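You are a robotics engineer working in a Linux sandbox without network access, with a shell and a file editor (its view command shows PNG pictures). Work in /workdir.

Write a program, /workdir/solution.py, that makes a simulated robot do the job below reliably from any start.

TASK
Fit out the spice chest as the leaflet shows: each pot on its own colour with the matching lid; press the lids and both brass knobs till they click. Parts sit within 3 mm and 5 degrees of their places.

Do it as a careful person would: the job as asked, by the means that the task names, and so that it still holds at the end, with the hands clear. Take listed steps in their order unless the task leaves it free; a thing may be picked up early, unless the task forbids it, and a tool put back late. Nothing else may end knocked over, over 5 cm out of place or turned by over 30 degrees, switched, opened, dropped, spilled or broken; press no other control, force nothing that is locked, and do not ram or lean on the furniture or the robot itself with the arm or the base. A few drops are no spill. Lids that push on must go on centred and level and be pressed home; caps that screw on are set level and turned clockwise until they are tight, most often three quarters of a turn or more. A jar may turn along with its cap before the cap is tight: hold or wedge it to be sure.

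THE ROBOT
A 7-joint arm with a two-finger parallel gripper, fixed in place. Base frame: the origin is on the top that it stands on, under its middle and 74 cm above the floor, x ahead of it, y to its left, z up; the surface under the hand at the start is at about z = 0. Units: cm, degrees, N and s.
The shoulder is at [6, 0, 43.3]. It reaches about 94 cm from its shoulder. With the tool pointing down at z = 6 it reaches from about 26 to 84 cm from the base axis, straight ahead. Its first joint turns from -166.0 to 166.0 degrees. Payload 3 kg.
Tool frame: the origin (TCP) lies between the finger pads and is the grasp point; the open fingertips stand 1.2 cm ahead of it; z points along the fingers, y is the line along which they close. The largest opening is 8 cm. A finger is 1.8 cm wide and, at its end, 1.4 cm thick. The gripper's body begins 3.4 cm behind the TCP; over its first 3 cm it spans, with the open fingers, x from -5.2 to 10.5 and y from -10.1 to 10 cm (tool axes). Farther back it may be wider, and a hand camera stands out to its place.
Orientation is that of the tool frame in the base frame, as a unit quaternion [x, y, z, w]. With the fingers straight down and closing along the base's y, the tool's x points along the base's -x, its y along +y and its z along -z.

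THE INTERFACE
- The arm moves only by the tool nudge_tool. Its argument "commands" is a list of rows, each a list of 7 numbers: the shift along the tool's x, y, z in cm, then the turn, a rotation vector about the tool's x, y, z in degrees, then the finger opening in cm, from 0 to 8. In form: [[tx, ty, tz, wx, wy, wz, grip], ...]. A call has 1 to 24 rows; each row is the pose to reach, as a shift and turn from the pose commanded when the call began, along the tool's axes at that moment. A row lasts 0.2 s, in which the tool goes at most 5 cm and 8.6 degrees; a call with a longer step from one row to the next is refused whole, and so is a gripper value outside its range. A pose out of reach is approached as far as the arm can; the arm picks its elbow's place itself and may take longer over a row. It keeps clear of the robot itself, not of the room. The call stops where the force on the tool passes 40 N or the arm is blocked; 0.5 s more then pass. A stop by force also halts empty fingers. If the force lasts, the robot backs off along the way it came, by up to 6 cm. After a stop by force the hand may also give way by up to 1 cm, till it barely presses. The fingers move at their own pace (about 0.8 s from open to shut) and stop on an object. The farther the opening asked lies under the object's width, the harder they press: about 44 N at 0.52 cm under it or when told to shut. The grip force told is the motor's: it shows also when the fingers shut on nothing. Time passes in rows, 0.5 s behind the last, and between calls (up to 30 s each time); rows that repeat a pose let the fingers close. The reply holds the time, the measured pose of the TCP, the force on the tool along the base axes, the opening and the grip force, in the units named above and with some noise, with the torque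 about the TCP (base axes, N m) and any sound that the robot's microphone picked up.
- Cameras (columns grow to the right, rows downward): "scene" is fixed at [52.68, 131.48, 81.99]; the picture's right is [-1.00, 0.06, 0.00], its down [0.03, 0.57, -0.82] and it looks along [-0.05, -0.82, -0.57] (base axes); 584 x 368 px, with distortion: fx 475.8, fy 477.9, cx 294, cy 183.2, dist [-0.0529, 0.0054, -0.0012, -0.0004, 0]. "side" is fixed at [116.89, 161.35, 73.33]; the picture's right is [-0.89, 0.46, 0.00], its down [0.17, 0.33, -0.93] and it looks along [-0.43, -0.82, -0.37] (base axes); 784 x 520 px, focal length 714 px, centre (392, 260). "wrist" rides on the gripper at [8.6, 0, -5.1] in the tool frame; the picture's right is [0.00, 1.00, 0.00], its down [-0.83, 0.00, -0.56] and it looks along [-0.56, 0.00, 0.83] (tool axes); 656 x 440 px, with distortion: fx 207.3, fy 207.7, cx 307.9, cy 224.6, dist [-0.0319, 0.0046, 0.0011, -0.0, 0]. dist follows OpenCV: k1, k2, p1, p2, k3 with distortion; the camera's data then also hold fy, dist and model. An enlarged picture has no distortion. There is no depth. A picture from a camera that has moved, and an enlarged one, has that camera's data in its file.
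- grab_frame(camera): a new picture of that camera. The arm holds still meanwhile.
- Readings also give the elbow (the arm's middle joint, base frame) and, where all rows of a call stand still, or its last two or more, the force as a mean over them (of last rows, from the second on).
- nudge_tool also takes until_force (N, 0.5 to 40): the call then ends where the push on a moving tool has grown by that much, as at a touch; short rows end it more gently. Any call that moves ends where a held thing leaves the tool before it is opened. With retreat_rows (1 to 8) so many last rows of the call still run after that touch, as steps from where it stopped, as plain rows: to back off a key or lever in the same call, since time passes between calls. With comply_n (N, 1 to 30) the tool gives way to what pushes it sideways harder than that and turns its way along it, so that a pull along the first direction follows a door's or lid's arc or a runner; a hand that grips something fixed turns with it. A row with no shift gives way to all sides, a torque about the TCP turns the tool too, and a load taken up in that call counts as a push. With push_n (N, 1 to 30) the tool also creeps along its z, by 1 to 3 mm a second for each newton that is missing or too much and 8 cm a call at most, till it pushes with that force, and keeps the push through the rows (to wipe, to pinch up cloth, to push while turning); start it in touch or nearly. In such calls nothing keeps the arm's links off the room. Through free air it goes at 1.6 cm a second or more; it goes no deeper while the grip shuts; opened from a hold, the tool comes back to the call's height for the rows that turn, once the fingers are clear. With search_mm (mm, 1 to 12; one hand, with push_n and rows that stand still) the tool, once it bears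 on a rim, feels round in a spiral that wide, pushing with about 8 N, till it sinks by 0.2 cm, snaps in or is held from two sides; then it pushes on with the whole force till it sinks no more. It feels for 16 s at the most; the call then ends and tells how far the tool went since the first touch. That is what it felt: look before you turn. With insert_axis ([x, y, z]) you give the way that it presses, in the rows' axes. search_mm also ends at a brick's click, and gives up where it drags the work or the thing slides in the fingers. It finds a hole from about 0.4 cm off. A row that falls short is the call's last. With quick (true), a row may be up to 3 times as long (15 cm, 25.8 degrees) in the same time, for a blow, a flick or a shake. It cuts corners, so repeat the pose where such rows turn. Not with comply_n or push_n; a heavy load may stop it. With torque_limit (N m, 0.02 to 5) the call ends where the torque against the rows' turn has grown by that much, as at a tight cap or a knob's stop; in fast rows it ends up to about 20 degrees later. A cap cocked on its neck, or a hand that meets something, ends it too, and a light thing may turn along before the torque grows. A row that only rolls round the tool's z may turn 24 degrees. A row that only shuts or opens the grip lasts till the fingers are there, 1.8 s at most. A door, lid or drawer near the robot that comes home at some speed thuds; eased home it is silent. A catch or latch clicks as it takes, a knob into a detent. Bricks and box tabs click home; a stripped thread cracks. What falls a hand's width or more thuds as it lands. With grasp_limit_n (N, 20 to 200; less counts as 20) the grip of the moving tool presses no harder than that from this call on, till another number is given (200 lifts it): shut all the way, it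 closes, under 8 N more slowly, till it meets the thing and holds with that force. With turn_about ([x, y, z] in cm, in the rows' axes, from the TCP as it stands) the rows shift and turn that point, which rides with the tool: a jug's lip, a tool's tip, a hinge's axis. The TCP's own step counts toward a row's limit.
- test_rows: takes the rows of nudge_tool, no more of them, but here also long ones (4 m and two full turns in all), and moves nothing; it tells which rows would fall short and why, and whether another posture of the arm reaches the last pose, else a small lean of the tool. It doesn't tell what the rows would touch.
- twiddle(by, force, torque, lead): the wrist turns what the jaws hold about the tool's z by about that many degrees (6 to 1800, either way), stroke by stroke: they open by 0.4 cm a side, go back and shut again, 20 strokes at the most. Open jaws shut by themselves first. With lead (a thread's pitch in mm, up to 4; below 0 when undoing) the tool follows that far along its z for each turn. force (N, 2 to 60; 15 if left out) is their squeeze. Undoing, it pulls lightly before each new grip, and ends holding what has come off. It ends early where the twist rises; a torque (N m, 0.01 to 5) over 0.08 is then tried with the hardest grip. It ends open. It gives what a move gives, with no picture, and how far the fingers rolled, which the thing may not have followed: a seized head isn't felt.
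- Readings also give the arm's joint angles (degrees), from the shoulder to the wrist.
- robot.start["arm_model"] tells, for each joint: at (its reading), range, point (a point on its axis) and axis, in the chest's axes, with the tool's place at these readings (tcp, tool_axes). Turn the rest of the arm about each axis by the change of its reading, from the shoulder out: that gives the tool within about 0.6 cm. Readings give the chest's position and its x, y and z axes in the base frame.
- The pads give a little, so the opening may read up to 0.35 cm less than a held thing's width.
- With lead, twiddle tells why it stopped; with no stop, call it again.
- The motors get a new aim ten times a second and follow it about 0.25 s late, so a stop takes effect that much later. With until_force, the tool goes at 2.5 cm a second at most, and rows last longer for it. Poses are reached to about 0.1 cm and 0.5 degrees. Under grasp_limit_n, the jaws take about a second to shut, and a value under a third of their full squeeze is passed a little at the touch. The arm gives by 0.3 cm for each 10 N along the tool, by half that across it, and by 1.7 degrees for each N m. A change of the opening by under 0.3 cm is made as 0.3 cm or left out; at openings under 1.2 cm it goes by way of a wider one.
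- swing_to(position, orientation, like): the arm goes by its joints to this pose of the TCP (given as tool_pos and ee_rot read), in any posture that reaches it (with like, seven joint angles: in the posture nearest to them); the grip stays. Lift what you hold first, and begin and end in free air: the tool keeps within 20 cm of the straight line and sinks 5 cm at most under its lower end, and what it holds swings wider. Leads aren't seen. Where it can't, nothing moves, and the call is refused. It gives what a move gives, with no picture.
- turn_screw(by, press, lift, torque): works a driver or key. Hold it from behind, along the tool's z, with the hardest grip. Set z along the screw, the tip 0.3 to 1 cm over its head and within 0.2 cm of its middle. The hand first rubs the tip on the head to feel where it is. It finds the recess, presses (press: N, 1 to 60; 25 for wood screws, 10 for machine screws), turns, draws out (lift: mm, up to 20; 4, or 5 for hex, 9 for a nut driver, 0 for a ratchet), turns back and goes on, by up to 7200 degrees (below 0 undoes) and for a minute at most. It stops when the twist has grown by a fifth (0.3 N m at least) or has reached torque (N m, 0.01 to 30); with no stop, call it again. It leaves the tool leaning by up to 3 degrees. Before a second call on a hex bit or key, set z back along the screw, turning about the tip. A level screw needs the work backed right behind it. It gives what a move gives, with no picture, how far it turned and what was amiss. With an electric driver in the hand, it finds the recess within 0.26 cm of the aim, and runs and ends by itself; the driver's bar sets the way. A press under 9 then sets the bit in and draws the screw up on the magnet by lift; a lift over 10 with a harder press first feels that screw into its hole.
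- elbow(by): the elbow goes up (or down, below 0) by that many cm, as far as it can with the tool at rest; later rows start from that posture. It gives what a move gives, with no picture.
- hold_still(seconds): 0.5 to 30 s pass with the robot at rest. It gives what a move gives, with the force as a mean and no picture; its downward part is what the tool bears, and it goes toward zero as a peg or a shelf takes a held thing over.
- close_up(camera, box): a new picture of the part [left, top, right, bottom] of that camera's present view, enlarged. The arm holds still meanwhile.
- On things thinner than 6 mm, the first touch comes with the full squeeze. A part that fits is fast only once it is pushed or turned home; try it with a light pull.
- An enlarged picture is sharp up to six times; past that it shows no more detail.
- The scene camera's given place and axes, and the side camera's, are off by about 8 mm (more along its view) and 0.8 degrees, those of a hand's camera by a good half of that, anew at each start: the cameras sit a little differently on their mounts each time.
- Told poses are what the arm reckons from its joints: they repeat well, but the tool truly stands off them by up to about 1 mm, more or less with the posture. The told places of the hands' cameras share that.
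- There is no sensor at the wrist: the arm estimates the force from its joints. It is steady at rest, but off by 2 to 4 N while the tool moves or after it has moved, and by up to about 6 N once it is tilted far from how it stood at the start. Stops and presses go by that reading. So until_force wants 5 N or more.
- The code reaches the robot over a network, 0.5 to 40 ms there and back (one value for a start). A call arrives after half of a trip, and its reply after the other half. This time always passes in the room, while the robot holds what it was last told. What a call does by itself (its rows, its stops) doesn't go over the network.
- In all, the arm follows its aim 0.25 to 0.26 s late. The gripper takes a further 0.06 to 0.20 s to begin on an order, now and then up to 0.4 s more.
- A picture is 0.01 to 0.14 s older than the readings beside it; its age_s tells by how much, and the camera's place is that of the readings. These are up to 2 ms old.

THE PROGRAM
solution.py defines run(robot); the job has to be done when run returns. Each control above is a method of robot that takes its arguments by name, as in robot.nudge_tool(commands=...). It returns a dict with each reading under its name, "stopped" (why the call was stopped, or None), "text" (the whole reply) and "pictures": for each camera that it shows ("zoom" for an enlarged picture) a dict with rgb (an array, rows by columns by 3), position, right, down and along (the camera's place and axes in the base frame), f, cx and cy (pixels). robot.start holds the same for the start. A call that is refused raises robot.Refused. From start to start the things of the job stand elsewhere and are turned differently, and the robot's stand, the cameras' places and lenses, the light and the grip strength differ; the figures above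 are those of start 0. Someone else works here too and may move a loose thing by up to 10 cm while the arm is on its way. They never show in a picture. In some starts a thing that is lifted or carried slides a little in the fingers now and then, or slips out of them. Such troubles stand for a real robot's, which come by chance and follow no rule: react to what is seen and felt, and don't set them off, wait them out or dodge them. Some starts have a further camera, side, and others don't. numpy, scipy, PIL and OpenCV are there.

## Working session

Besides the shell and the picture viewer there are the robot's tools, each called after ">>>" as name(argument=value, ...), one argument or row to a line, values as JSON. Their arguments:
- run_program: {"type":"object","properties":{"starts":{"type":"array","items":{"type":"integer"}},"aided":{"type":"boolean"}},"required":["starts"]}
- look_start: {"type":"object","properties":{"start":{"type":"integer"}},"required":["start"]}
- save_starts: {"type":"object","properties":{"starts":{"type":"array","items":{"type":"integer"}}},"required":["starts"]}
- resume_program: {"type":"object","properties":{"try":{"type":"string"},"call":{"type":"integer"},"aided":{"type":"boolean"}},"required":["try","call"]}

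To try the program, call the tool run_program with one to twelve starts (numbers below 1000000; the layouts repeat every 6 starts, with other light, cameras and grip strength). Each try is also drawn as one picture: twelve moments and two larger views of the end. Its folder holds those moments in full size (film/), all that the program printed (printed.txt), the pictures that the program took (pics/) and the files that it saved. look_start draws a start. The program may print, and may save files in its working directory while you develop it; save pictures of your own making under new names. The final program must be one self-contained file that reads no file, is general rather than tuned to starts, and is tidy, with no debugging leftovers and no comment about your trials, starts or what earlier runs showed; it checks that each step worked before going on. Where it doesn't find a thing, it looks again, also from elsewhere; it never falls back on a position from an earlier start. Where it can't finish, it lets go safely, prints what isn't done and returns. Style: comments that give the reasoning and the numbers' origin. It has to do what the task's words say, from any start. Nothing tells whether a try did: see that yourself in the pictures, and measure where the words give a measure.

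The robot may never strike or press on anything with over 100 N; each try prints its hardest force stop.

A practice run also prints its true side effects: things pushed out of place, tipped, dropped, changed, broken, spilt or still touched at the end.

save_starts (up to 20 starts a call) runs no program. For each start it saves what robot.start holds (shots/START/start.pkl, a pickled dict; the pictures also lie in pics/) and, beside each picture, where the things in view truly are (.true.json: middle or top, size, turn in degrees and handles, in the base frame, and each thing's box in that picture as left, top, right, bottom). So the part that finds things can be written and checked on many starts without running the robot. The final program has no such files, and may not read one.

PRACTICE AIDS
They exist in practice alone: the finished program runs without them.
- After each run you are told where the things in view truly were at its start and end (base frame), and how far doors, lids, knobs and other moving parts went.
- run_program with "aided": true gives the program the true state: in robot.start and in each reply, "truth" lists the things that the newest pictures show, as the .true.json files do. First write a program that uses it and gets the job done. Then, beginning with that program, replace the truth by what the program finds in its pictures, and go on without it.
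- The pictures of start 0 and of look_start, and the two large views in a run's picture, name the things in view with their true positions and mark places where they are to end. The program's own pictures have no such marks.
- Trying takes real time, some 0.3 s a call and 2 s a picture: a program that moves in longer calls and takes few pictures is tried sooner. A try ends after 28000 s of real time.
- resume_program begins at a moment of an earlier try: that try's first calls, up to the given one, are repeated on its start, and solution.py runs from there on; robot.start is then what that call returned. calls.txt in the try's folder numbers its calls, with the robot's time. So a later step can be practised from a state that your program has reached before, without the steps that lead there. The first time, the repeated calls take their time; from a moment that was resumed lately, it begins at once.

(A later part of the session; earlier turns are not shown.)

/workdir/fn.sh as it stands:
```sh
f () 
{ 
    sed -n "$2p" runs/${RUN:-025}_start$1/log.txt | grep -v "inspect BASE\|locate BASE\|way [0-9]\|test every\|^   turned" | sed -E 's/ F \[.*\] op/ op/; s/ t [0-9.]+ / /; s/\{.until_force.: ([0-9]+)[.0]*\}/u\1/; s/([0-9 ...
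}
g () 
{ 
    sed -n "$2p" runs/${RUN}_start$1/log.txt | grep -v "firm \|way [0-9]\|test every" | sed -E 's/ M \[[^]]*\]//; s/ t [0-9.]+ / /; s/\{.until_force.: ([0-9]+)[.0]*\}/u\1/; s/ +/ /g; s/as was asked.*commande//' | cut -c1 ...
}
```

```bash
cd /workdir && grep -n "KNOB" runs/041_start64/log.txt | cut -c1-130 | head -24; echo; grep -n "PLAN first knob\|PLAN second knob" runs/039_start64/log.txt | cut -c1-170; grep -n "^PLAN first knob" runs/041_start64/log.txt | tail -8 | cut -c1-170
```

```text
39:   fit v30 search KNOB (15.19 6.04 -0.00 y-0.00 t0.0) s0.82 v1.00 d [ 0.02  0.07 -0.   -0.   -0.   -0.  ]
40:   fit v31 search KNOB (16.44 -5.20 -0.00 y-0.00 t0.0) s0.81 v1.00 d [ 0.01 -0.04 -0.   -0.   -0.    0.  ]
1690:   fit v775 locate KNOB (15.23 6.02 0.00 y-0.00 t0.0) s0.82 v1.00 d [ 0.04 -0.02  0.   -0.   -0.   -0.  ]
1696:   fit v777 locate KNOB (15.25 6.01 0.00 y-0.00 t0.0) s0.82 v1.00 d [ 0.02 -0.02  0.   -0.   -0.   -0.  ]
1702:   fit v779 locate KNOB (15.22 6.01 0.00 y-0.00 t0.0) s0.83 v1.00 d [-0.03  0.    0.    0.   -0.    0.  ]
1708:   fit v781 locate KNOB (15.22 6.02 0.00 y-0.00 t0.0) s0.84 v1.00 d [ 0.    0.01  0.    0.   -0.   -0.  ]
1724:   fit v785 locate KNOB (15.21 6.03 0.00 y-0.00 t0.0) s0.83 v1.00 d [-0.01  0.01  0.    0.   -0.   -0.  ]
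1730:   fit v787 locate KNOB (15.22 6.02 0.00 y-0.00 t0.0) s0.80 v1.00 d [ 0. -0.  0. -0. -0.  0.]
1736:   fit v789 locate KNOB (15.22 6.02 0.00 y-0.00 t0.0) s0.79 v1.00 d [-0.  0.  0. -0. -0. -0.]
1742:   fit v791 locate KNOB (15.22 6.02 0.00 y-0.00 t0.0) s0.82 v1.00 d [ 0. -0.  0.  0. -0.  0.]
1758:   fit v795 locate KNOB (15.25 6.02 0.00 y-0.00 t0.0) s0.83 v1.00 d [ 0.03 -0.01  0.    0.   -0.    0.  ]
1764:   fit v797 locate KNOB (15.23 6.03 0.00 y0.00 t0.0) s0.83 v1.00 d [-0.02  0.02  0.    0.   -0.    0.  ]
1770:   fit v799 locate KNOB (15.23 6.03 0.00 y0.00 t0.0) s0.81 v1.00 d [ 0. -0.  0. -0. -0.  0.]
1776:   fit v801 locate KNOB (15.23 6.03 0.00 y0.00 t0.0) s0.84 v1.00 d [-0. -0.  0.  0. -0. -0.]
1792:   fit v805 locate KNOB (15.22 6.02 0.00 y0.00 t0.0) s0.82 v1.00 d [-0.01 -0.01  0.    0.   -0.    0.  ]
1798:   fit v807 locate KNOB (15.25 6.03 0.00 y0.00 t0.0) s0.83 v1.00 d [ 0.03  0.01  0.    0.   -0.   -0.  ]
1804:   fit v809 locate KNOB (15.25 6.03 0.00 y-0.00 t0.0) s0.83 v1.00 d [-0.  0.  0. -0. -0. -0.]
1810:   fit v811 locate KNOB (15.25 6.03 0.00 y0.00 t0.0) s0.83 v1.00 d [ 0. -0.  0.  0. -0.  0.]
1826:   fit v815 locate KNOB (15.22 6.02 0.00 y-0.00 t0.0) s0.81 v1.00 d [-0.02 -0.01  0.    0.   -0.   -0.  ]
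1832:   fit v817 locate KNOB (15.23 5.98 0.00 y-0.00 t0.0) s0.80 v1.00 d [ 0.   -0.04  0.   -0.   -0.   -0.  ]
1838:   fit v819 locate KNOB (15.22 5.98 0.00 y-0.00 t0.0) s0.82 v1.00 d [-0.    0.01  0.   -0.   -0.    0.  ]
1844:   fit v821 locate KNOB (15.23 5.98 0.00 y0.00 t0.0) s0.83 v1.00 d [ 0. -0.  0.  0. -0.  0.]
1860:   fit v825 locate KNOB (15.24 6.01 0.00 y0.00 t0.0) s0.81 v1.00 d [ 0.01  0.02  0.    0.   -0.    0.  ]
1866:   fit v827 locate KNOB (15.25 6.00 0.00 y0.00 t0.0) s0.81 v1.00 d [ 0.01 -0.    0.   -0.   -0.   -0.  ]

777:PLAN first knob (16.44 -5.19 -0.00 y-0.00 t0.0) 9.7 (52.69 -0.53 0.00 y45.00 t0.0) (52.90 -0.41 2.18 y30.0 l54.0) (16.67 -5.25 2.18 y-15.0 l54.0)
803:PLAN first knob (52.67 -0.52 0.00 y44.99 t0.0) 8.5 (39.83 11.44 4.62 y-60.17 t0.0) (39.82 11.43 6.61 y44.8 l-3.0) (52.68 -0.53 2.00 y150.0 l-3.0)
844:PLAN second knob (15.19 6.07 -0.00 y-0.00 t0.0) 16.1 (52.69 -0.53 0.00 y15.00 t0.0) (52.90 -0.41 2.18 y30.0 l54.0) (15.43 6.14 2.18 y15.0 l54.0)
850:PLAN second knob (15.24 6.01 0.00 y-0.00 t0.0) 25.3 (52.69 -0.53 0.00 y15.00 t0.0) (52.90 -0.41 2.18 y30.0 l54.0) (15.48 6.07 2.18 y15.0 l54.0)
875:PLAN second knob (52.46 -0.68 0.00 y14.78 t0.0) 3.4 (57.56 29.07 4.62 y74.83 t0.0) (57.66 29.17 6.85 y44.8 l28.0) (52.60 -0.71 2.23 y-15.2 l28.0)
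1942:PLAN first knob (15.24 6.02 0.00 y0.01 t0.0) 1565.8 (52.82 -0.67 0.00 y15.00 t0.0) (53.03 -0.54 2.18 y30.0 l54.0) (15.48 6.08 2.18 y15.0 l54.0)
1957:PLAN first knob (15.24 6.02 0.00 y0.01 t0.0) 1615.8 (52.83 -0.67 0.00 y15.00 t0.0) (53.04 -0.55 2.18 y30.0 l54.0) (15.48 6.08 2.18 y15.0 l54.0)
1964:PLAN first knob (15.24 6.00 0.00 y0.01 t0.0) 1665.8 (52.83 -0.67 0.00 y15.00 t0.0) (53.04 -0.55 2.18 y30.0 l54.0) (15.47 6.06 2.18 y15.0 l54.0)
1970:PLAN first knob (15.25 6.03 0.00 y0.00 t0.0) 1715.5 (52.83 -0.67 0.00 y15.00 t0.0) (53.04 -0.55 2.18 y30.0 l54.0) (15.49 6.09 2.18 y15.0 l54.0)
1976:PLAN first knob (15.26 6.03 0.00 y0.00 t0.0) 1765.5 (52.83 -0.67 0.00 y15.00 t0.0) (53.04 -0.55 2.18 y30.0 l54.0) (15.49 6.09 2.18 y15.0 l54.0)
1991:PLAN first knob (15.26 6.03 0.00 y0.00 t0.0) 1815.5 (52.87 -0.70 0.00 y15.00 t0.0) (53.08 -0.58 2.18 y30.0 l54.0) (15.49 6.09 2.18 y15.0 l54.0)
2017:PLAN first knob (52.61 -0.82 0.00 y14.70 t0.0) 8.3 (40.03 11.25 4.62 y-90.00 t0.0) (40.02 11.24 6.62 y45.0 l-3.0) (52.62 -0.82 2.00 y149.7 l-3.0)
2209:PLAN first knob (47.72 -23.14 0.00 y-150.26 t0.0) 8.0 (40.09 11.17 4.62 y-104.98 t0.0) (40.08 11.16 6.62 y45.0 l-3.0) (47.70 -23.14 2.00 y-0.3 l-3.0)
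```

```bash
cd /workdir && cat src/c_arm.py
```

```text
# --------------------------------------------------------------------------------------- arm

class Trouble(Exception):
    """A step didn't work out, but may be tried again."""


class Cramped(Trouble):
    """The hand can't get at a part."""


class Missing(Exception):
    """A part wasn't found from any outlook."""


class Arm:
    """The robot's controls, in terms of poses."""

    def __init__(self, robot):
        self.robot = robot
        model, chest = robot.start["arm_model"], np.array(robot.start["chest position"])
        self.zero, self.limits = np.array(model["at"]), np.array(model["range"])
        self.points = np.array(model["point"]) + chest
        self.axes = model["axis"] / norm(model["axis"], axis=1, keepdims=True)
        self.tcp = frame(model["tcp"] + chest,
                         Rotation.from_matrix(np.transpose(model["tool_axes"])).as_rotvec(degrees=True))
        self.shoulder = self.points[0] * (1, 1, 0)
        self.clicked = False
        self.note(robot.start)
        self.grip = min(self.opening, 8.0)

    def note(self, reply, aim=None):
        """Keeps a reply's readings and the commanded pose, from which rows count. Tells whether the aim was reached."""
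        self.pose = frame(reply["tool_pos"], Rotation.from_quat(reply["ee_rot"]).as_rotvec(degrees=True))
        self.joints, self.force = np.array(reply["joint angles"]), np.array(reply["force"])
        self.opening = reply["opening"]
        self.listen(reply)
        if "left the tool" in reply["text"]:       # the fingers may still be closing
            self.opening = self.robot.hold_still(seconds=1.5)["opening"]
        arrived = aim is not None and not reply["stopped"] and "out of reach" not in reply["text"]
        self.aim = aim if arrived else self.pose
        return arrived

    def listen(self, reply):
        self.clicked |= any(sound in str(reply.get("heard")) for sound in ("snap", "click"))

    def forward(self, joints):
        """The tool's pose at these joint angles, with a point on each joint's axis and the axes."""
        link, points, axes = np.eye(4), [], []
        for point, axis, angle in zip(self.points, self.axes, joints - self.zero):
            points.append(apply(link, point))
            axes.append(link[:3, :3] @ axis)
            turn = frame(turn=axis * angle)
            turn[:3, 3] = point - turn[:3, :3] @ point
            link = link @ turn
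        return link @ self.tcp, np.array(points), np.array(axes)

    def posture(self, pose, like=None):
        """Joint angles for a pose with the elbow up, or None where it is out of comfortable reach.

        The wrist turns more than once round; it is kept in mid range, or wound up as in `like`.
        """
        bearing = heading(pose[:3, 3] - self.shoulder)
        low, high = self.limits[:, 0] + 3, self.limits[:, 1] - 3
        low[3] = 32                            # the elbow is straight at 27, and near that it can't steer
        wrist = self.limits[6].mean() if like is None else like[6]
        joints = np.array([bearing, 20, 0, 120, 0, 40, wrist + wrap(bearing - yaw_of(pose) - wrist)])
        ease = np.array([1, 1, 0.2, 1, 1, 1, 1])           # the third joint would tip the elbow sideways
        for _ in range(40):
            tool, points, axes = self.forward(joints)
            # A turn counts as the arc that it makes at the wrist's distance, 20 cm.
            miss = np.r_[pose[:3, 3] - tool[:3, 3], 20 * tool[:3, :3] @ np.radians(offset(tool, pose)[3:])]
            if norm(miss) < 0.02:
                return joints
            rates = np.r_[np.cross(axes, tool[:3, 3] - points).T, 20 * axes.T] * ease
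            step = np.degrees(rates.T @ np.linalg.solve(rates @ rates.T + np.eye(6), miss)) * ease
            joints = np.clip(joints + step * min(1, 20 / np.abs(step).max()), low, high)
        return None

    def strain(self, pose):
        """How awkward a pose is: a nearly shut elbow or a twisted forearm lets the arm drift into odd postures."""
        joints = self.posture(pose)
        if joints is None:
            return np.inf
        folded, twisted = max(0, joints[3] - 154) / 5, joints[4] / 30
        return folded ** 2 + twisted ** 2 + abs(joints[6] - self.limits[6].mean()) / 500

    def raise_elbow(self):
        """Near its stand the arm may fold the elbow out sideways, and a swing from there would dip."""
        _, _, axes = self.forward(self.joints)
        if abs(axes[3, 2]) > 0.25:                 # its axis is 15 degrees off level
            self.note(self.robot.elbow(by=40))     # more than the upper arm's length: as far as it goes

    def swing(self, pose, joints=None):
        """Goes to a pose by turning all joints evenly. Tells whether it got there."""
        joints = self.posture(pose) if joints is None else joints
        if joints is None:
            raise Trouble("it is out of reach")
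        halfway = (self.joints + joints) / 2
        middle = self.forward(halfway)[0]
        # An arc that strays far from the straight line is refused, so it is made in halves.
        if norm((middle - (self.pose + pose) / 2)[:3, 3]) < 10:
            place, turn = pose[:3, 3].tolist(), Rotation.from_matrix(pose[:3, :3]).as_quat().tolist()
            try:
                return self.note(self.robot.swing_to(position=place, orientation=turn, like=joints.tolist()), pose)
            except self.robot.Refused:
                if np.abs(joints - self.joints).max() < 20:
                    raise
        return self.swing(middle, halfway) and self.swing(pose, joints)

    def rows(self, poses):
        return [[*offset(self.aim, pose).tolist(), float(self.grip)] for pose in poses]

    def move(self, *corners, pace=3.0, **options):
        """Goes through the poses in straight lines, by `pace` cm a row at most. Tells whether it got there."""
        path = []
        for start, end in zip((self.aim, *corners), corners):
            step = offset(start, end)
            count = int(max(norm(step[:3]) / pace, norm(step[3:]) / 7)) + 1
            path += [start @ frame(step[:3] * k / count, step[3:] * k / count) for k in range(1, count + 1)]
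        for first in range(0, len(path), 24):
            poses = path[first:first + 24]
            if not self.note(self.robot.nudge_tool(commands=self.rows(poses), **options), poses[-1]):
                return False
        return True

    def settle(self, pose):
        """Comes to a pose in free air, slowly and from above, so that the arm doesn't overshoot."""
        if self.move(raised(pose, 0.5), pace=0.5, until_force=15):
            self.move(pose, pose, pace=0.1, until_force=15)
        self.aim = self.pose                   # so the next move makes good whatever is missing

    def can_reach(self, pose):
        return "would fall short" not in self.robot.test_rows(commands=self.rows([pose]))

    def set_grip(self, grip, **options):
        self.grip = grip
        return self.move(self.aim, **options)

    @property
    def hand(self):
        return Thing(hand_shape(round(self.opening, 1)), self.pose)


class Camera:
    """The hand camera. `error` leads from its told pose to its true one."""

    def __init__(self, arm):
        self.arm, self.error = arm, np.eye(4)
        self.whole = arm.robot.start["pictures"]["wrist"]
        self.told_mount = inverse(arm.pose) @ self.told(self.whole)

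    @staticmethod
    def told(picture):
        axes = np.transpose([picture["right"], picture["down"], picture["along"]])
        return frame(picture["position"], Rotation.from_matrix(axes).as_rotvec(degrees=True))

    @property
    def mount(self):
        return self.told_mount @ self.error

    @property
    def eye(self):
        return (self.arm.pose @ self.mount)[:3, 3]

    def look(self, points=None):
        """A new picture, enlarged to the points if any are given."""
        lens = Lens(self.whole, self.arm.pose @ self.mount)
        box = None
        if points is not None:
            pixels = lens.project(points)
            low, high = pixels.min(axis=0), pixels.max(axis=0)
            # Past six times an enlarged picture gains no detail.
            half = max(1.4 * ((high - low) / lens.size).max(), 1 / 6) * lens.size / 2
            if half[0] < 0.4 * lens.size[0]:
                middle = np.clip((low + high) / 2, half, lens.size - half)
                box = np.r_[middle - half, middle + half].astype(int).tolist()
        robot = self.arm.robot
        reply = robot.close_up(camera="wrist", box=box) if box else robot.grab_frame(camera="wrist")
        self.arm.listen(reply)
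        picture = reply["pictures"]["zoom" if box else "wrist"]
        return View(picture, self.told(picture) @ self.error, self.arm.hand)

    def calibrate(self, sightings):
        """Finds the error that makes all views agree on one level base, and returns the base's pose.

        Each sighting is a view and the pose that the base seemed to have in it.
        """
        points, start = BASE.edges[::12, :3], sightings[0][1]

        def base(values):
            return upright(*start[:2, 3], 0, yaw_of(start)) @ upright(*values[6:])

        def misses(values):
            rows = []
            for view, seeming in sightings:
                seen = apply(inverse(view.camera) @ seeming, points)
                due = apply(inverse(self.told(view.picture) @ frame(values[:3], values[3:6])) @ base(values), points)
                rows.append(seen / norm(seen, axis=1, keepdims=True) * norm(due, axis=1, keepdims=True) - due)
            return np.ravel(rows)

        def weighed(values):
            # A view is good to 0.4 mm, the camera's told pose to 5 mm and half a degree, the table's height to 1 mm.
            return np.r_[misses(values) / 0.04 / len(points) ** 0.5,
                         values[:6] / (0.4, 0.4, 0.7, 0.45, 0.45, 0.45), values[8] / 0.1]

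        values = least_squares(weighed, np.zeros(10)).x
        if misses(values).std() > 0.08:
            raise Trouble("the views of the base don't agree")
        self.error = frame(values[:3], values[3:6])
        return base(values)
```

```bash
cd /workdir && grep -c "would fall short" runs/02[5-9]*/log.txt runs/03*/log.txt runs/04*/log.txt | grep -v ":0"; grep -h "would fall short" runs/02[7-9]*/log.txt runs/03*/log.txt runs/04*/log.txt | sed -E 's/^ #[0-9]+ //' | cut -c1-200 | sort | uniq -c | sort -rn | head -12; for s in 28 34 40 46 52 58 64 70; do ls -d runs/0{27,31,34,39}_start$s 2>/dev/null | while read d; do echo $d; grep "^PLAN .* knob (1[0-9]\." $d/log.txt | cut -c1-60,130-190; done; done
```

```text
runs/027_start28/log.txt:1
runs/027_start34/log.txt:3
runs/028_start28/log.txt:1
runs/030_start28/log.txt:1
runs/032_start48/log.txt:1
runs/034_start58/log.txt:1
runs/039_start58/log.txt:1
runs/039_start64/log.txt:1
runs/039_start69/log.txt:4
runs/039_start70/log.txt:1
runs/040_start69/log.txt:4
runs/041_start64/log.txt:36
      1   #967 test would fall short: row 1 (row 1: the arm would meet the robot's body; short by 1.6 cm and 0.0 degrees; no clear posture reaches the last pose from here
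      1   #823 test would fall short: row 1 (row 1: the arm would meet the robot's body; short by 2.0 cm and 0.0 degrees; no clear posture reaches the last pose from here
      1   #818 test would fall short: row 1 (row 1: the arm would meet the robot's body; short by 2.0 cm and 0.0 degrees; no clear posture reaches the last pose from here
      1   #813 test would fall short: row 1 (row 1: the arm would meet the robot's body; short by 2.0 cm and 0.0 degrees; no clear posture reaches the last pose from here
      1   #808 test would fall short: row 1 (row 1: the arm would meet the robot's body; short by 1.9 cm and 0.0 degrees; no clear posture reaches the last pose from here
      1   #798 test would fall short: row 1 (row 1: the arm would meet the robot's body; short by 0.7 cm and 0.0 degrees; no clear posture reaches the last pose from here
      1   #730 test would fall short: row 1 (row 1: the arm would meet the robot's body; short by 0.7 cm and 0.0 degrees; no clear posture reaches the last pose from here
      1   #713 test would fall short: row 1 (row 1: the arm would meet the robot's body; short by 0.4 cm and 0.0 degrees; no clear posture reaches the last pose from here
      1   #693 test would fall short: row 1 (row 1: the arm would meet the robot's body; short by 0.4 cm and 0.0 degrees; no clear posture reaches the last pose from here
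      1   #688 test would fall short: row 1 (row 1: the arm would meet the robot's body; short by 0.7 cm and 0.0 degrees; no clear posture reaches the last pose from here
      1   #683 test would fall short: row 1 (row 1: the arm would meet the robot's body; short by 0.4 cm and 0.0 degrees; no clear posture reaches the last pose from here
      1   #667 test would fall short: row 1 (row 1: the arm would meet the robot's body; short by 0.7 cm and 0.0 degrees; no clear posture reaches the last pose from here
runs/027_start28
PLAN first knob (16.48 -5.16 -0.00 y-0.00 t0.0) 9.8 (52.72 -18 y-15.0 l54.0)
PLAN second knob (15.23 6.14 -0.00 y-0.00 t0.0) 15.4 (52.72 18 y-0.0 l54.0)
PLAN second knob (15.29 6.04 0.00 y0.00 t0.0) 14.7 (52.72 -0 y15.0 l54.0)
runs/027_start34
PLAN first knob (16.64 -5.15 -0.00 y-0.00 t0.0) 9.6 (52.87 -18 y-15.0 l54.0)
PLAN second knob (15.45 6.09 -0.00 y-0.00 t0.0) 12.6 (52.87 18 y-0.0 l54.0)
PLAN second knob (15.44 6.15 0.00 y0.00 t0.0) 14.2 (52.87 -0 y-15.0 l54.0)
PLAN second knob (15.46 6.15 0.00 y0.00 t0.0) 22.3 (52.87 -0 y0.0 l54.0)
PLAN second knob (15.45 6.15 0.00 y0.00 t0.0) 22.5 (52.87 -0 y15.0 l54.0)
runs/031_start40
runs/031_start46
runs/034_start52
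PLAN first knob (16.65 -5.18 -0.00 y-0.00 t0.0) 9.6 (52.76 -18 y-15.0 l54.0)
PLAN second knob (15.35 6.06 -0.00 y-0.00 t0.0) 13.7 (52.76 18 y15.0 l54.0)
runs/034_start58
PLAN first knob (16.69 -5.08 -0.00 y-0.00 t0.0) 9.5 (52.84 -18 y-15.0 l54.0)
PLAN second knob (15.45 6.16 -0.00 y-0.00 t0.0) 22.2 (52.84 18 y-0.0 l54.0)
PLAN second knob (15.36 6.17 -0.00 y-0.00 t0.0) 23.4 (52.84 18 y15.0 l54.0)
runs/039_start58
PLAN first knob (16.64 -5.08 -0.00 y-0.00 t0.0) 9.6 (52.81 -18 y-15.0 l54.0)
PLAN second knob (15.39 6.19 -0.00 y-0.00 t0.0) 22.7 (52.81 18 y-0.0 l54.0)
PLAN second knob (15.39 6.16 -0.00 y-0.00 t0.0) 23.2 (52.81 18 y15.0 l54.0)
runs/039_start64
PLAN first knob (16.44 -5.19 -0.00 y-0.00 t0.0) 9.7 (52.69 -18 y-15.0 l54.0)
PLAN second knob (15.19 6.07 -0.00 y-0.00 t0.0) 16.1 (52.69 18 y15.0 l54.0)
PLAN second knob (15.24 6.01 0.00 y-0.00 t0.0) 25.3 (52.69 -8 y15.0 l54.0)
runs/039_start70
PLAN first knob (16.68 -5.13 -0.00 y-0.00 t0.0) 9.5 (52.83 -18 y-15.0 l54.0)
PLAN second knob (15.42 6.12 -0.00 y-0.00 t0.0) 12.7 (52.83 18 y-0.0 l54.0)
PLAN second knob (15.46 6.19 0.00 y0.00 t0.0) 12.4 (52.83 -0 y15.0 l54.0)grep: runs/031_start40/log.txt: No such file or directory
grep: runs/031_start46/log.txt: No such file or directory
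```

```bash
cd /workdir && export RUN=041; . ./fn.sh; g 64 2017,2075 150
```

```text
PLAN first knob (52.61 -0.82 0.00 y14.70 t0.0) 8.3 (40.03 11.25 4.62 y-90.00 t0.0) (40.02 11.24 6.62 y45.0 l-3.0) (52.62 -0.82 2.00 y149.7 l-3.0)
 #1631 nudge 1 (57.97 2.26 6.49 y30.2 l54.1) F [0.8, -1.7, -0.7] op 3.16 0.1 
 #1632 swing 0 (52.91 -0.98 8.99 y149.6 l-2.8) F [0.7, 0.2, -0.2] op 3.16 0.0 [ -2 31 1 138 3 14 -154] 
 same v871 0.93 turned 0.73 lead 0.38 free (52.6 -0.7 0.9 h-16 e90 t0) rest (52.6 -0.7 0.9 h-15 e90 t0) 0.90
 #1636 nudge 16 u12 (52.60 -0.72 2.05 y151.0 l-2.9) F [0.4, -1.9, 1.6] op 3.16 0.0 
 fit v872 locate KNOB (52.71 -0.74 0.10 y16.25 t0.0) s0.91 v1.00 d [ 0.11 -0.05 0.1 0. 0.02 0. ]
 #1638 nudge 1 (52.57 -0.72 2.01 y151.0 l-2.9) F [0.4, -1.9, 1.3] op 1.71 37.4 
HOLD [ 0.1 0.03 -0.07 0.01 0.02 -0.01] (52.63 -0.79 0.08 y16.04 t0.1)
 #1640 nudge 5 (52.94 -0.92 9.02 y151.0 l-2.9) F [0.3, -0.2, 0.3] op 1.71 36.8 
HOLD [ 0.14 0.05 -0.14 0.13 -0.34 0. ] (53.02 -1.01 7.16 y16.03 t0.3)
 #1642 swing 0 (52.91 -0.91 12.99 y151.0 l-3.1) F [0.9, -0.9, -1.5] op 1.71 36.7 [ -3 24 2 140 2 19 -154] 
 #1643 swing 0 (39.94 11.07 14.88 y45.3 l-2.6) F [1.6, 0.0, -0.3] op 1.71 36.8 [ 20 11 1 163 18 4 -41] 
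HOLD [ 0.26 0.02 -0.14 0.12 -0.34 0. ] (39.74 10.91 13.01 y-89.72 t0.3)
 fit v876 locate BASE (48.69 20.30 0.02 y44.58 t0.0) s0.18 v0.07 d [ 0.02 0.28 -0.01 -0. -0. -0.42]
 fit v877 locate PIN (39.94 11.37 4.62 y45.00 t0.0) s0.26 v1.00 d [ 0.02 0.15 0. 0. 0. -0. ]
 fit v878 locate COVER (48.65 20.22 4.22 y44.59 t0.0) s0.80 v0.63 d [-0.01 0.08 -0. 0. -0. -0. ]
 #1648 nudge 1 (40.11 11.32 14.88 y44.9 l-2.8) F [-0.1, -1.2, -0.1] op 1.71 36.7 
 #1649 nudge 13 u15 (40.22 11.39 8.72 y45.4 l-2.7) F [0.5, -2.0, 2.2] op 1.71 37.2 
 #1650 nudge 7 u15 (40.27 11.39 8.18 y45.4 l-2.7) F [0.2, -2.4, 1.0] op 1.71 36.8 
HOLD [ 0.26 0.04 -0.11 0.13 -0.32 -0.01] (40.07 11.24 6.28 y-89.56 t0.0)
MISS 0.041 [-0.01 -0.04 -1.66 0.01 0.01 -0.15]
 #1652 nudge 10 u9 (40.27 11.40 7.98 y45.4 l-2.7) F [0.1, -2.0, 1.2] op 1.71 37.2 row 5: touch d pos 
HOLD [ 0.29 0.02 -0.12 -0.21 -0.45 -0.03] (40.06 11.22 6.09 y-89.52 t0.3)
LEDGE 1.0 0.48
 #1654 nudge 2 (40.23 11.37 8.60 y45.4 l-2.7) F [0.0, -2.2, -1.5] op 1.71 36.9 
 #1655 nudge 1 u15 (40.30 11.53 8.71 y45.5 l-2.7) F [0.8, -1.6, -1.1] op 1.71 36.8 
 #1656 nudge 7 u15 (40.25 11.56 8.21 y45.4 l-2.8) F [0.5, -1.1, -0.4] op 1.71 37.1 
HOLD [ 0.27 0.04 -0.12 -0.22 -0.41 -0.06] (40.04 11.41 6.32 y-89.50 t0.3)
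MISS 0.115 [ 0.1 0.07 -1.7 0.09 -0.34 -0.03]
 #1658 nudge 2 u15 (40.27 11.45 8.63 y45.5 l-2.4) F [0.2, -0.6, -1.4] op 1.71 36.9 
 #1659 nudge 6 u15 (40.32 11.43 8.25 y45.5 l-2.4) F [-0.6, -0.9, 1.3] op 1.71 37.6 
HOLD [ 0.27 0.04 -0.11 -0.21 -0.43 -0.03] (40.12 11.26 6.35 y-89.43 t0.4)
MISS 0.058 [-0.07 -0.01 -1.73 -0.09 0.34 -0.09]
 #1661 nudge 1 u15 (40.29 11.43 8.68 y45.5 l-2.4) F [-0.3, -1.4, -0.1] op 1.71 37.3 
 #1662 nudge 6 u15 (40.37 11.50 8.19 y45.5 l-2.4) F [-0.6, -2.1, 1.5] op 1.71 37.0 
HOLD [ 0.26 0.01 -0.13 -0.21 -0.42 -0.04] (40.19 11.31 6.31 y-89.42 t0.4)
MISS 0.089 [-0.02 -0.09 -1.69 -0.09 0.34 -0.1 ]
 #1664 nudge 2 u15 (40.22 11.47 8.66 y44.9 l-2.7) F [0.7, -1.4, 0.1] op 1.71 37.3 
 #1665 nudge 6 u15 (40.28 11.47 8.17 y44.9 l-2.7) F [0.7, -1.3, 2.2] op 1.71 37.3 
HOLD [ 0.24 0.04 -0.15 -0.22 -0.41 -0.02] (40.08 11.34 6.31 y-90.04 t0.4)
MISS 0.039 [ 0.03 0.03 -1.69 0.2 -0.3 0.52]
 #1667 nudge 10 u9 (40.28 11.48 7.97 y44.9 l-2.7) F [0.8, -2.3, 1.1] op 1.71 36.9 row 9: touch d pos 
HOLD [ 0.28 0.03 -0.15 -0.22 -0.41 -0.02] (40.06 11.32 6.11 y-90.04 t0.4)
LEDGE 1.0 0.50
 #1669 nudge 2 (40.22 11.45 8.57 y44.9 l-2.7) F [0.0, -2.3, -0.6] op 1.71 36.8 
 #1670 nudge 1 u15 (40.22 11.36 8.65 y44.9 l-2.7) F [0.1, -2.0, 0.1] op 1.71 37.4 
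```

```bash
cd /workdir && ls runs/041_start64/ && grep -n "locate PIN\|^LEDGE\|^PLAN" runs/041_start64/log.txt | awk -F: '$1>2000' | cut -c1-130 | head -60; cat dev/show.py
```

```text
calls.txt
film
film.png
fits.pkl
log.txt
pics
printed.txt
solution.py
state1123.pkl
state1250.pkl
state1327.pkl
state1404.pkl
state1429.pkl
state1454.pkl
state1479.pkl
state1504.pkl
state1529.pkl
state1554.pkl
state1579.pkl
state1604.pkl
state1738.pkl
state180.pkl
state1865.pkl
state1884.pkl
state2069.pkl
state2200.pkl
state2325.pkl
state2453.pkl
state252.pkl
state2587.pkl
state2712.pkl
state2837.pkl
state2971.pkl
state3120.pkl
state352.pkl
state410.pkl
state468.pkl
state527.pkl
state62.pkl
state633.pkl
state948.pkl
texts.txt
views000.pkl
views020.pkl
views040.pkl
views060.pkl
views080.pkl
views100.pkl
views1000.pkl
views1020.pkl
views1040.pkl
views1060.pkl
views1080.pkl
views1100.pkl
views1120.pkl
views1140.pkl
views1160.pkl
views1180.pkl
views120.pkl
views1200.pkl
views1220.pkl
views1240.pkl
views1260.pkl
views1280.pkl
views1300.pkl
views1320.pkl
views1340.pkl
views1360.pkl
views1380.pkl
views140.pkl
views160.pkl
views180.pkl
views200.pkl
views220.pkl
views240.pkl
views260.pkl
views280.pkl
views300.pkl
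views320.pkl
views340.pkl
views360.pkl
views380.pkl
views400.pkl
views420.pkl
views440.pkl
views460.pkl
views480.pkl
views500.pkl
views520.pkl
views540.pkl
views560.pkl
views580.pkl
views600.pkl
views620.pkl
views640.pkl
views660.pkl
views680.pkl
views700.pkl
views720.pkl
views740.pkl
views760.pkl
views780.pkl
views800.pkl
views820.pkl
views840.pkl
views860.pkl
views880.pkl
views900.pkl
views920.pkl
views940.pkl
views960.pkl
views980.pkl
2017:PLAN first knob (52.61 -0.82 0.00 y14.70 t0.0) 8.3 (40.03 11.25 4.62 y-90.00 t0.0) (40.02 11.24 6.62 y45.0 l-3.0) (52.62 -0.8
2037:   fit v877 locate PIN (39.94 11.37 4.62 y45.00 t0.0) s0.26 v1.00 d [ 0.02  0.15  0.    0.    0.   -0.  ]
2048:LEDGE 1.0 0.48
2073:LEDGE 1.0 0.50
2083:LEDGE 1.0 0.47
2098:LEDGE 1.0 0.47
2108:LEDGE 1.0 0.48
2118:LEDGE 1.0 0.46
2138:LEDGE 1.0 0.47
2153:LEDGE 1.0 0.45
2163:LEDGE 1.0 0.46
2178:LEDGE 1.0 0.46
2188:LEDGE 1.0 0.45
2209:PLAN first knob (47.72 -23.14 0.00 y-150.26 t0.0) 8.0 (40.09 11.17 4.62 y-104.98 t0.0) (40.08 11.16 6.62 y45.0 l-3.0) (47.70 
2229:   fit v919 locate PIN (40.24 11.18 4.62 y45.02 t0.0) s0.33 v1.00 d [ 0.11 -0.1   0.    0.    0.    0.  ]
2240:LEDGE 1.0 0.43
2255:LEDGE 1.0 0.43
2275:LEDGE 1.0 0.43
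2290:LEDGE 1.0 0.49
2305:LEDGE 1.0 0.50
2315:LEDGE 1.0 0.49
2330:LEDGE 1.0 0.49
2345:LEDGE 1.0 0.48
2355:LEDGE 1.0 0.48
2365:LEDGE 1.0 0.48
2390:LEDGE 1.0 0.49
2399:PLAN second knob (16.44 -5.20 -0.00 y-0.00 t0.0) 10.6 (52.92 -0.77 0.00 y30.00 t0.0) (53.13 -0.65 2.18 y30.0 l54.0) (16.69 -5
2448:PLAN second knob (18.87 -3.29 0.85 y-39.14 t90.0) 8.0 (58.22 4.34 0.22 y-180.00 t15.0) (58.60 4.34 1.80 y-180.0 l-27.0) (19.9
2453:PLAN second knob (20.12 -4.19 0.85 y142.21 t90.0) 62.2 (35.68 29.93 1.43 y150.0 l-65.0) (34.62 30.54 1.72 y-30.0 l23.0) (19.3
2474:PLAN second knob (36.30 29.50 0.85 y151.3 l-90.0) 13.7 (58.22 4.34 0.22 y-180.00 t15.0) (58.60 4.34 1.80 y-180.0 l-27.0) (35.
2495:PLAN second knob (58.14 4.40 0.00 y-179.96 t0.0) 3.5 (57.82 28.78 4.62 y-119.93 t0.0) (57.92 28.88 6.85 y45.1 l28.0) (58.27 4
2518:   fit v995 locate PIN (57.79 28.85 4.62 y45.07 t0.0) s0.36 v1.00 d [ 0.02  0.06 -0.    0.    0.    0.  ]
2529:LEDGE 1.0 0.41
2549:LEDGE 1.0 0.49
2559:LEDGE 1.0 0.52
2574:LEDGE 1.0 0.50
2589:LEDGE 1.0 0.49
2599:LEDGE 1.0 0.55
2624:LEDGE 1.0 0.51
2634:LEDGE 1.0 0.48
2649:LEDGE 1.0 0.51
2664:LEDGE 1.0 0.57
2679:LEDGE 1.0 0.48
2701:PLAN second knob (52.79 -0.89 0.00 y-179.82 t0.0) 3.4 (57.82 28.76 4.62 y-119.98 t0.0) (57.92 28.86 6.85 y45.0 l28.0) (52.93 
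2721:   fit v1039 locate PIN (57.74 28.76 4.62 y45.02 t0.0) s0.38 v1.00 d [-0.06  0.06  0.    0.    0.    0.  ]
2732:LEDGE 1.0 0.44
2757:LEDGE 1.0 0.54
2772:LEDGE 1.0 0.46
2787:LEDGE 1.0 0.46
2802:LEDGE 1.0 0.48
2812:LEDGE 1.0 0.43
2827:LEDGE 1.0 0.46
2842:LEDGE 1.0 0.44
2857:LEDGE 1.0 0.45
2872:LEDGE 1.0 0.54
2887:LEDGE 1.0 0.52
2909:PLAN second knob (52.79 -0.88 0.00 y-179.93 t0.0) 3.4 (57.79 28.78 4.62 y-120.08 t0.0) (57.89 28.88 6.85 y44.9 l28.0) (52.92 
2929:   fit v1084 locate PIN (57.70 28.70 4.62 y44.92 t0.0) s0.36 v1.00 d [-0.12  0.    0.    0.   -0.   -0.  ]
2940:LEDGE 1.0 0.41
2955:LEDGE 1.0 0.43
# show.py NCOL scale start:view[,view] ...   (suffix r = raw)
from lib import *
import lib
ims=[]
for a in sys.argv[3:]:
    s,vs=a.split(':'); R=Run(s)
    for n in vs.split(','):
        raw=n.endswith('r'); n=int(n.rstrip('r')); last={}
        for f in R.F:
            if f[0]==n and f[1]!='?': last[(f[1],tuple((f[4][0][:2,3]/3).round()))]=f
        im=draw(R.view(n),[] if raw else [(getattr(lib,f[1]),f[4][0],'%s %.2f'%(f[1],f[4][1]),R.args(f)['others']) for f in last.values()],f'{s}:{n}')
        ims.append(cv2.resize(im,None,fx=float(sys.argv[2]),fy=float(sys.argv[2]),interpolation=cv2.INTER_AREA))
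save('a',ims,int(sys.argv[1]))
```

```bash
cd /workdir/dev && python3 show.py 3 0.75 041_start64:773,877r,878,995r,1039r,1084r && cd .. && grep -h "locate PIN" runs/039_start*/log.txt runs/041_start6[0135]/log.txt | cut -c1-100
```

```text
   fit v289 locate PIN (39.98 11.57 4.58 y44.87 t0.0) s0.52 v1.00 d [ 0.02 -0.02  0.    0.    0.    
   fit v309 locate PIN (57.63 29.21 4.58 y44.87 t0.0) s0.65 v1.00 d [-0.03  0.03  0.   -0.   -0.   -
   fit v286 locate PIN (39.81 11.39 4.62 y44.83 t0.0) s0.55 v1.00 d [-0.05 -0.02  0.   -0.    0.   -
   fit v306 locate PIN (57.57 29.02 4.62 y44.83 t0.0) s0.70 v1.00 d [-0.02 -0.04  0.   -0.    0.   -
   fit v307 locate PIN (62.60 -20.32 4.57 y172.28 t0.0) s0.70 v1.00 d [ 0.03  0.01  0.   -0.    0.  
   fit v325 locate PIN (37.90 -16.96 4.57 y172.27 t0.0) s0.56 v1.00 d [-0.05  0.01  0.    0.    0.  
   fit v372 locate PIN (41.38 12.88 4.63 y41.97 t0.0) s0.68 v1.00 d [-0.07 -0.05  0.    0.    0.   -
   fit v278 locate PIN (27.99 -20.86 4.57 y1.10 t0.0) s0.54 v1.00 d [ 0.09 -0.03  0.   -0.    0.    
   fit v290 locate PIN (52.90 -20.40 4.57 y1.10 t0.0) s0.75 v1.00 d [ 0.   -0.06  0.    0.   -0.    
   fit v315 locate PIN (39.91 12.74 4.66 y39.34 t0.0) s0.60 v1.00 d [-0.06  0.02  0.    0.    0.   -
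   fit v327 locate PIN (59.33 28.57 4.66 y39.34 t0.0) s0.84 v1.00 d [-0.01 -0.05  0.    0.   -0.    
   fit v375 locate PIN (38.74 12.50 4.56 y41.55 t0.0) s0.55 v1.00 d [-0.   -0.01  0.    0.    0.   -
   fit v406 locate PIN (57.43 29.02 4.56 y41.46 t0.0) s0.75 v1.00 d [-0.09  0.02  0.    0.   -0.   -
   fit v318 locate PIN (40.00 11.58 4.61 y44.95 t0.0) s0.62 v1.00 d [-0.01 -0.03  0.    0.    0.   -
   fit v341 locate PIN (57.70 29.21 4.61 y44.95 t0.0) s0.76 v1.00 d [-0.03 -0.06  0.   -0.   -0.   -
   fit v308 locate PIN (62.57 -20.29 4.60 y172.33 t0.0) s0.66 v1.00 d [ 0.    0.02  0.   -0.    0.  
   fit v327 locate PIN (37.82 -16.92 4.60 y172.33 t0.0) s0.57 v1.00 d [-0.02 -0.01  0.   -0.   -0.  
   fit v302 locate PIN (41.18 12.89 4.60 y42.18 t0.0) s0.56 v1.00 d [-0.02  0.03  0.    0.   -0.    
   fit v368 locate PIN (59.75 29.67 4.60 y42.14 t0.0) s0.73 v1.00 d [-0.01  0.01  0.   -0.   -0.   -
   fit v282 locate PIN (28.04 -20.83 4.58 y1.26 t0.0) s0.52 v1.00 d [ 0.09 -0.03  0.   -0.   -0.   -
   fit v294 locate PIN (52.95 -20.27 4.58 y1.26 t0.0) s0.73 v1.00 d [ 0.   -0.01  0.   -0.   -0.   -
   fit v312 locate PIN (39.94 12.78 4.56 y39.14 t0.0) s0.59 v1.00 d [-0.01 -0.    0.    0.    0.   -
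   fit v327 locate PIN (59.30 28.56 4.56 y39.14 t0.0) s0.73 v1.00 d [-0.04  0.02  0.    0.    0.    
   fit v494 locate PIN (41.24 12.94 4.56 y42.19 t0.0) s0.61 v1.00 d [ 0.02  0.04  0.    0.    0.   -
   fit v506 locate PIN (59.77 29.70 4.56 y42.19 t0.0) s0.74 v1.00 d [ 0.01  0.01  0.   -0.   -0.   -
   fit v729 locate PIN (28.04 -20.64 4.62 y1.24 t0.0) s0.55 v1.00 d [ 0.02  0.03  0.    0.    0.   -
   fit v797 locate PIN (52.95 -20.20 4.62 y1.17 t0.0) s0.76 v1.00 d [-0.04 -0.02  0.   -0.   -0.    
   fit v737 locate PIN (62.56 -20.37 4.57 y172.24 t0.0) s0.68 v1.00 d [ 0.02  0.    0.   -0.    0.  
   fit v783 locate PIN (37.88 -16.91 4.57 y172.37 t0.0) s0.57 v1.00 d [-0.07 -0.12  0.   -0.   -0.  
```

View /workdir/pics/a.png

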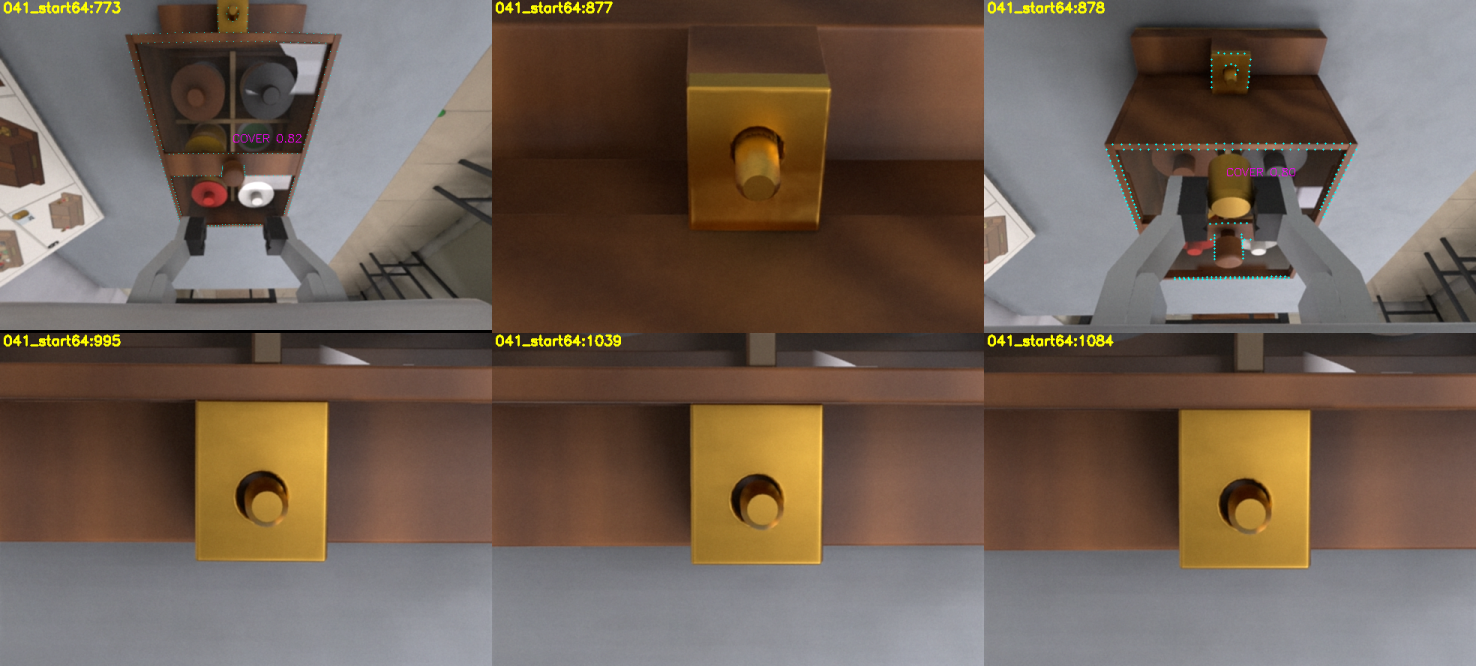

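```bash
cd /workdir/dev && python3 show.py 3 0.75 041_start64:877,919,995 039_start64:286,306 041_start64:1084 && cd .. && grep -n "locate BASE\|inspect BASE\|COVER" runs/041_start64/log.txt | awk -F: '$1>1560 && $1<1722' | cut -c1-140; grep -n "^CAL" runs/041_start64/log.txt runs/039_start64/log.txt
```

```text
1567:   fit v733 inspect BASE (48.68 20.19 0.02 y44.80 t0.0) s0.47 v1.00 d [-0.03 -0.02 -0.   -0.    0.   -0.04]
1568:   fit v733 inspect BASE (48.68 20.19 0.02 y44.79 t0.0) s0.47 v1.00 d [-0.03 -0.02 -0.   -0.    0.   -0.21]
1569:   fit v733 inspect BASE (44.13 15.65 0.02 y45.09 t0.0) s0.28 v1.00 d [0.12 0.2  0.   0.   0.   0.09]
1570:   fit v733 inspect BASE (53.35 24.82 0.02 y44.81 t0.0) s0.30 v0.90 d [-0.25  0.36 -0.   -0.    0.    2.31]
1571:   fit v734 locate BASE (48.68 20.23 0.02 y44.80 t0.0) s0.79 v0.62 d [ 0.03  0.03 -0.   -0.    0.    0.01]
1581:   fit v741 locate COVER (63.21 10.43 0.00 y41.04 t0.0) s0.82 v0.87 d [ 0.    0.03  0.   -0.    0.   -0.07]
1584:   fit v742 locate COVER (63.18 10.40 0.02 y41.08 t0.1) s0.79 v0.68 d [-0.04 -0.01  0.02  0.08  0.    0.04]
1602:   fit v745 inspect BASE (48.68 20.22 0.02 y44.78 t0.0) s0.47 v0.93 d [-0.01 -0.01 -0.    0.    0.   -0.03]
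1603:   fit v745 inspect BASE (48.68 20.22 0.02 y44.78 t0.0) s0.47 v0.93 d [-0.01 -0.01 -0.    0.    0.   -0.22]
1604:   fit v745 inspect BASE (44.25 15.73 0.02 y45.89 t0.0) s0.28 v1.00 d [-0.16  0.17 -0.   -0.   -0.   -1.61]
1605:   fit v745 inspect BASE (48.69 15.62 0.02 y134.93 t0.0) s0.29 v1.00 d [-0.08  0.07  0.    0.    0.   -0.07]
1606:   fit v746 locate BASE (48.68 20.23 0.02 y44.79 t0.0) s0.79 v0.56 d [ 0.01  0.01  0.   -0.    0.    0.01]
1639:   fit v762 locate COVER (65.09 8.80 0.02 y51.45 t0.1) s0.77 v0.68 d [-0.01 -0.03  0.02  0.07 -0.01 -0.02]
1650:   fit v766 locate BASE (48.68 20.23 0.02 y44.79 t0.0) s0.00 v0.00 d [ 0. -0.  0. -0.  0.  0.]
1683:   fit v773 locate COVER (48.63 20.18 4.22 y44.72 t0.0) s0.82 v0.87 d [-0.07 -0.   -0.    0.   -0.   -0.07]
1714:   fit v782 inspect COVER (48.69 20.14 4.22 y44.62 t0.0) s0.77 v0.96 d [ 0.01 -0.07 -0.    0.   -0.   -0.1 ]
1715:   fit v782 inspect COVER (48.69 20.14 4.22 y44.63 t0.0) s0.77 v0.96 d [ 0.01 -0.07 -0.    0.   -0.   -0.37]
1716:   fit v782 inspect COVER (47.30 18.78 4.22 y44.68 t0.0) s0.45 v0.99 d [ 0.2  -0.04 -0.    0.    0.    2.18]
1717:   fit v782 inspect COVER (42.51 14.03 4.22 y44.61 t0.0) s0.41 v1.00 d [ 0.24 -0.02 -0.    0.    0.   -0.39]
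1718:   fit v783 locate COVER (48.67 20.16 4.22 y44.58 t0.0) s0.87 v0.96 d [-0.    0.02  0.   -0.   -0.   -0.04]
runs/041_start64/log.txt:13:CAL [-0.34 -0.06 -0.27 -0.37  0.36  0.14] (48.68 20.23 0.02 y44.81 t0.0)
runs/039_start64/log.txt:10:CAL [-0.35 -0.06 -0.27 -0.38  0.4   0.15] (48.68 20.23 0.03 y44.82 t0.0)
```

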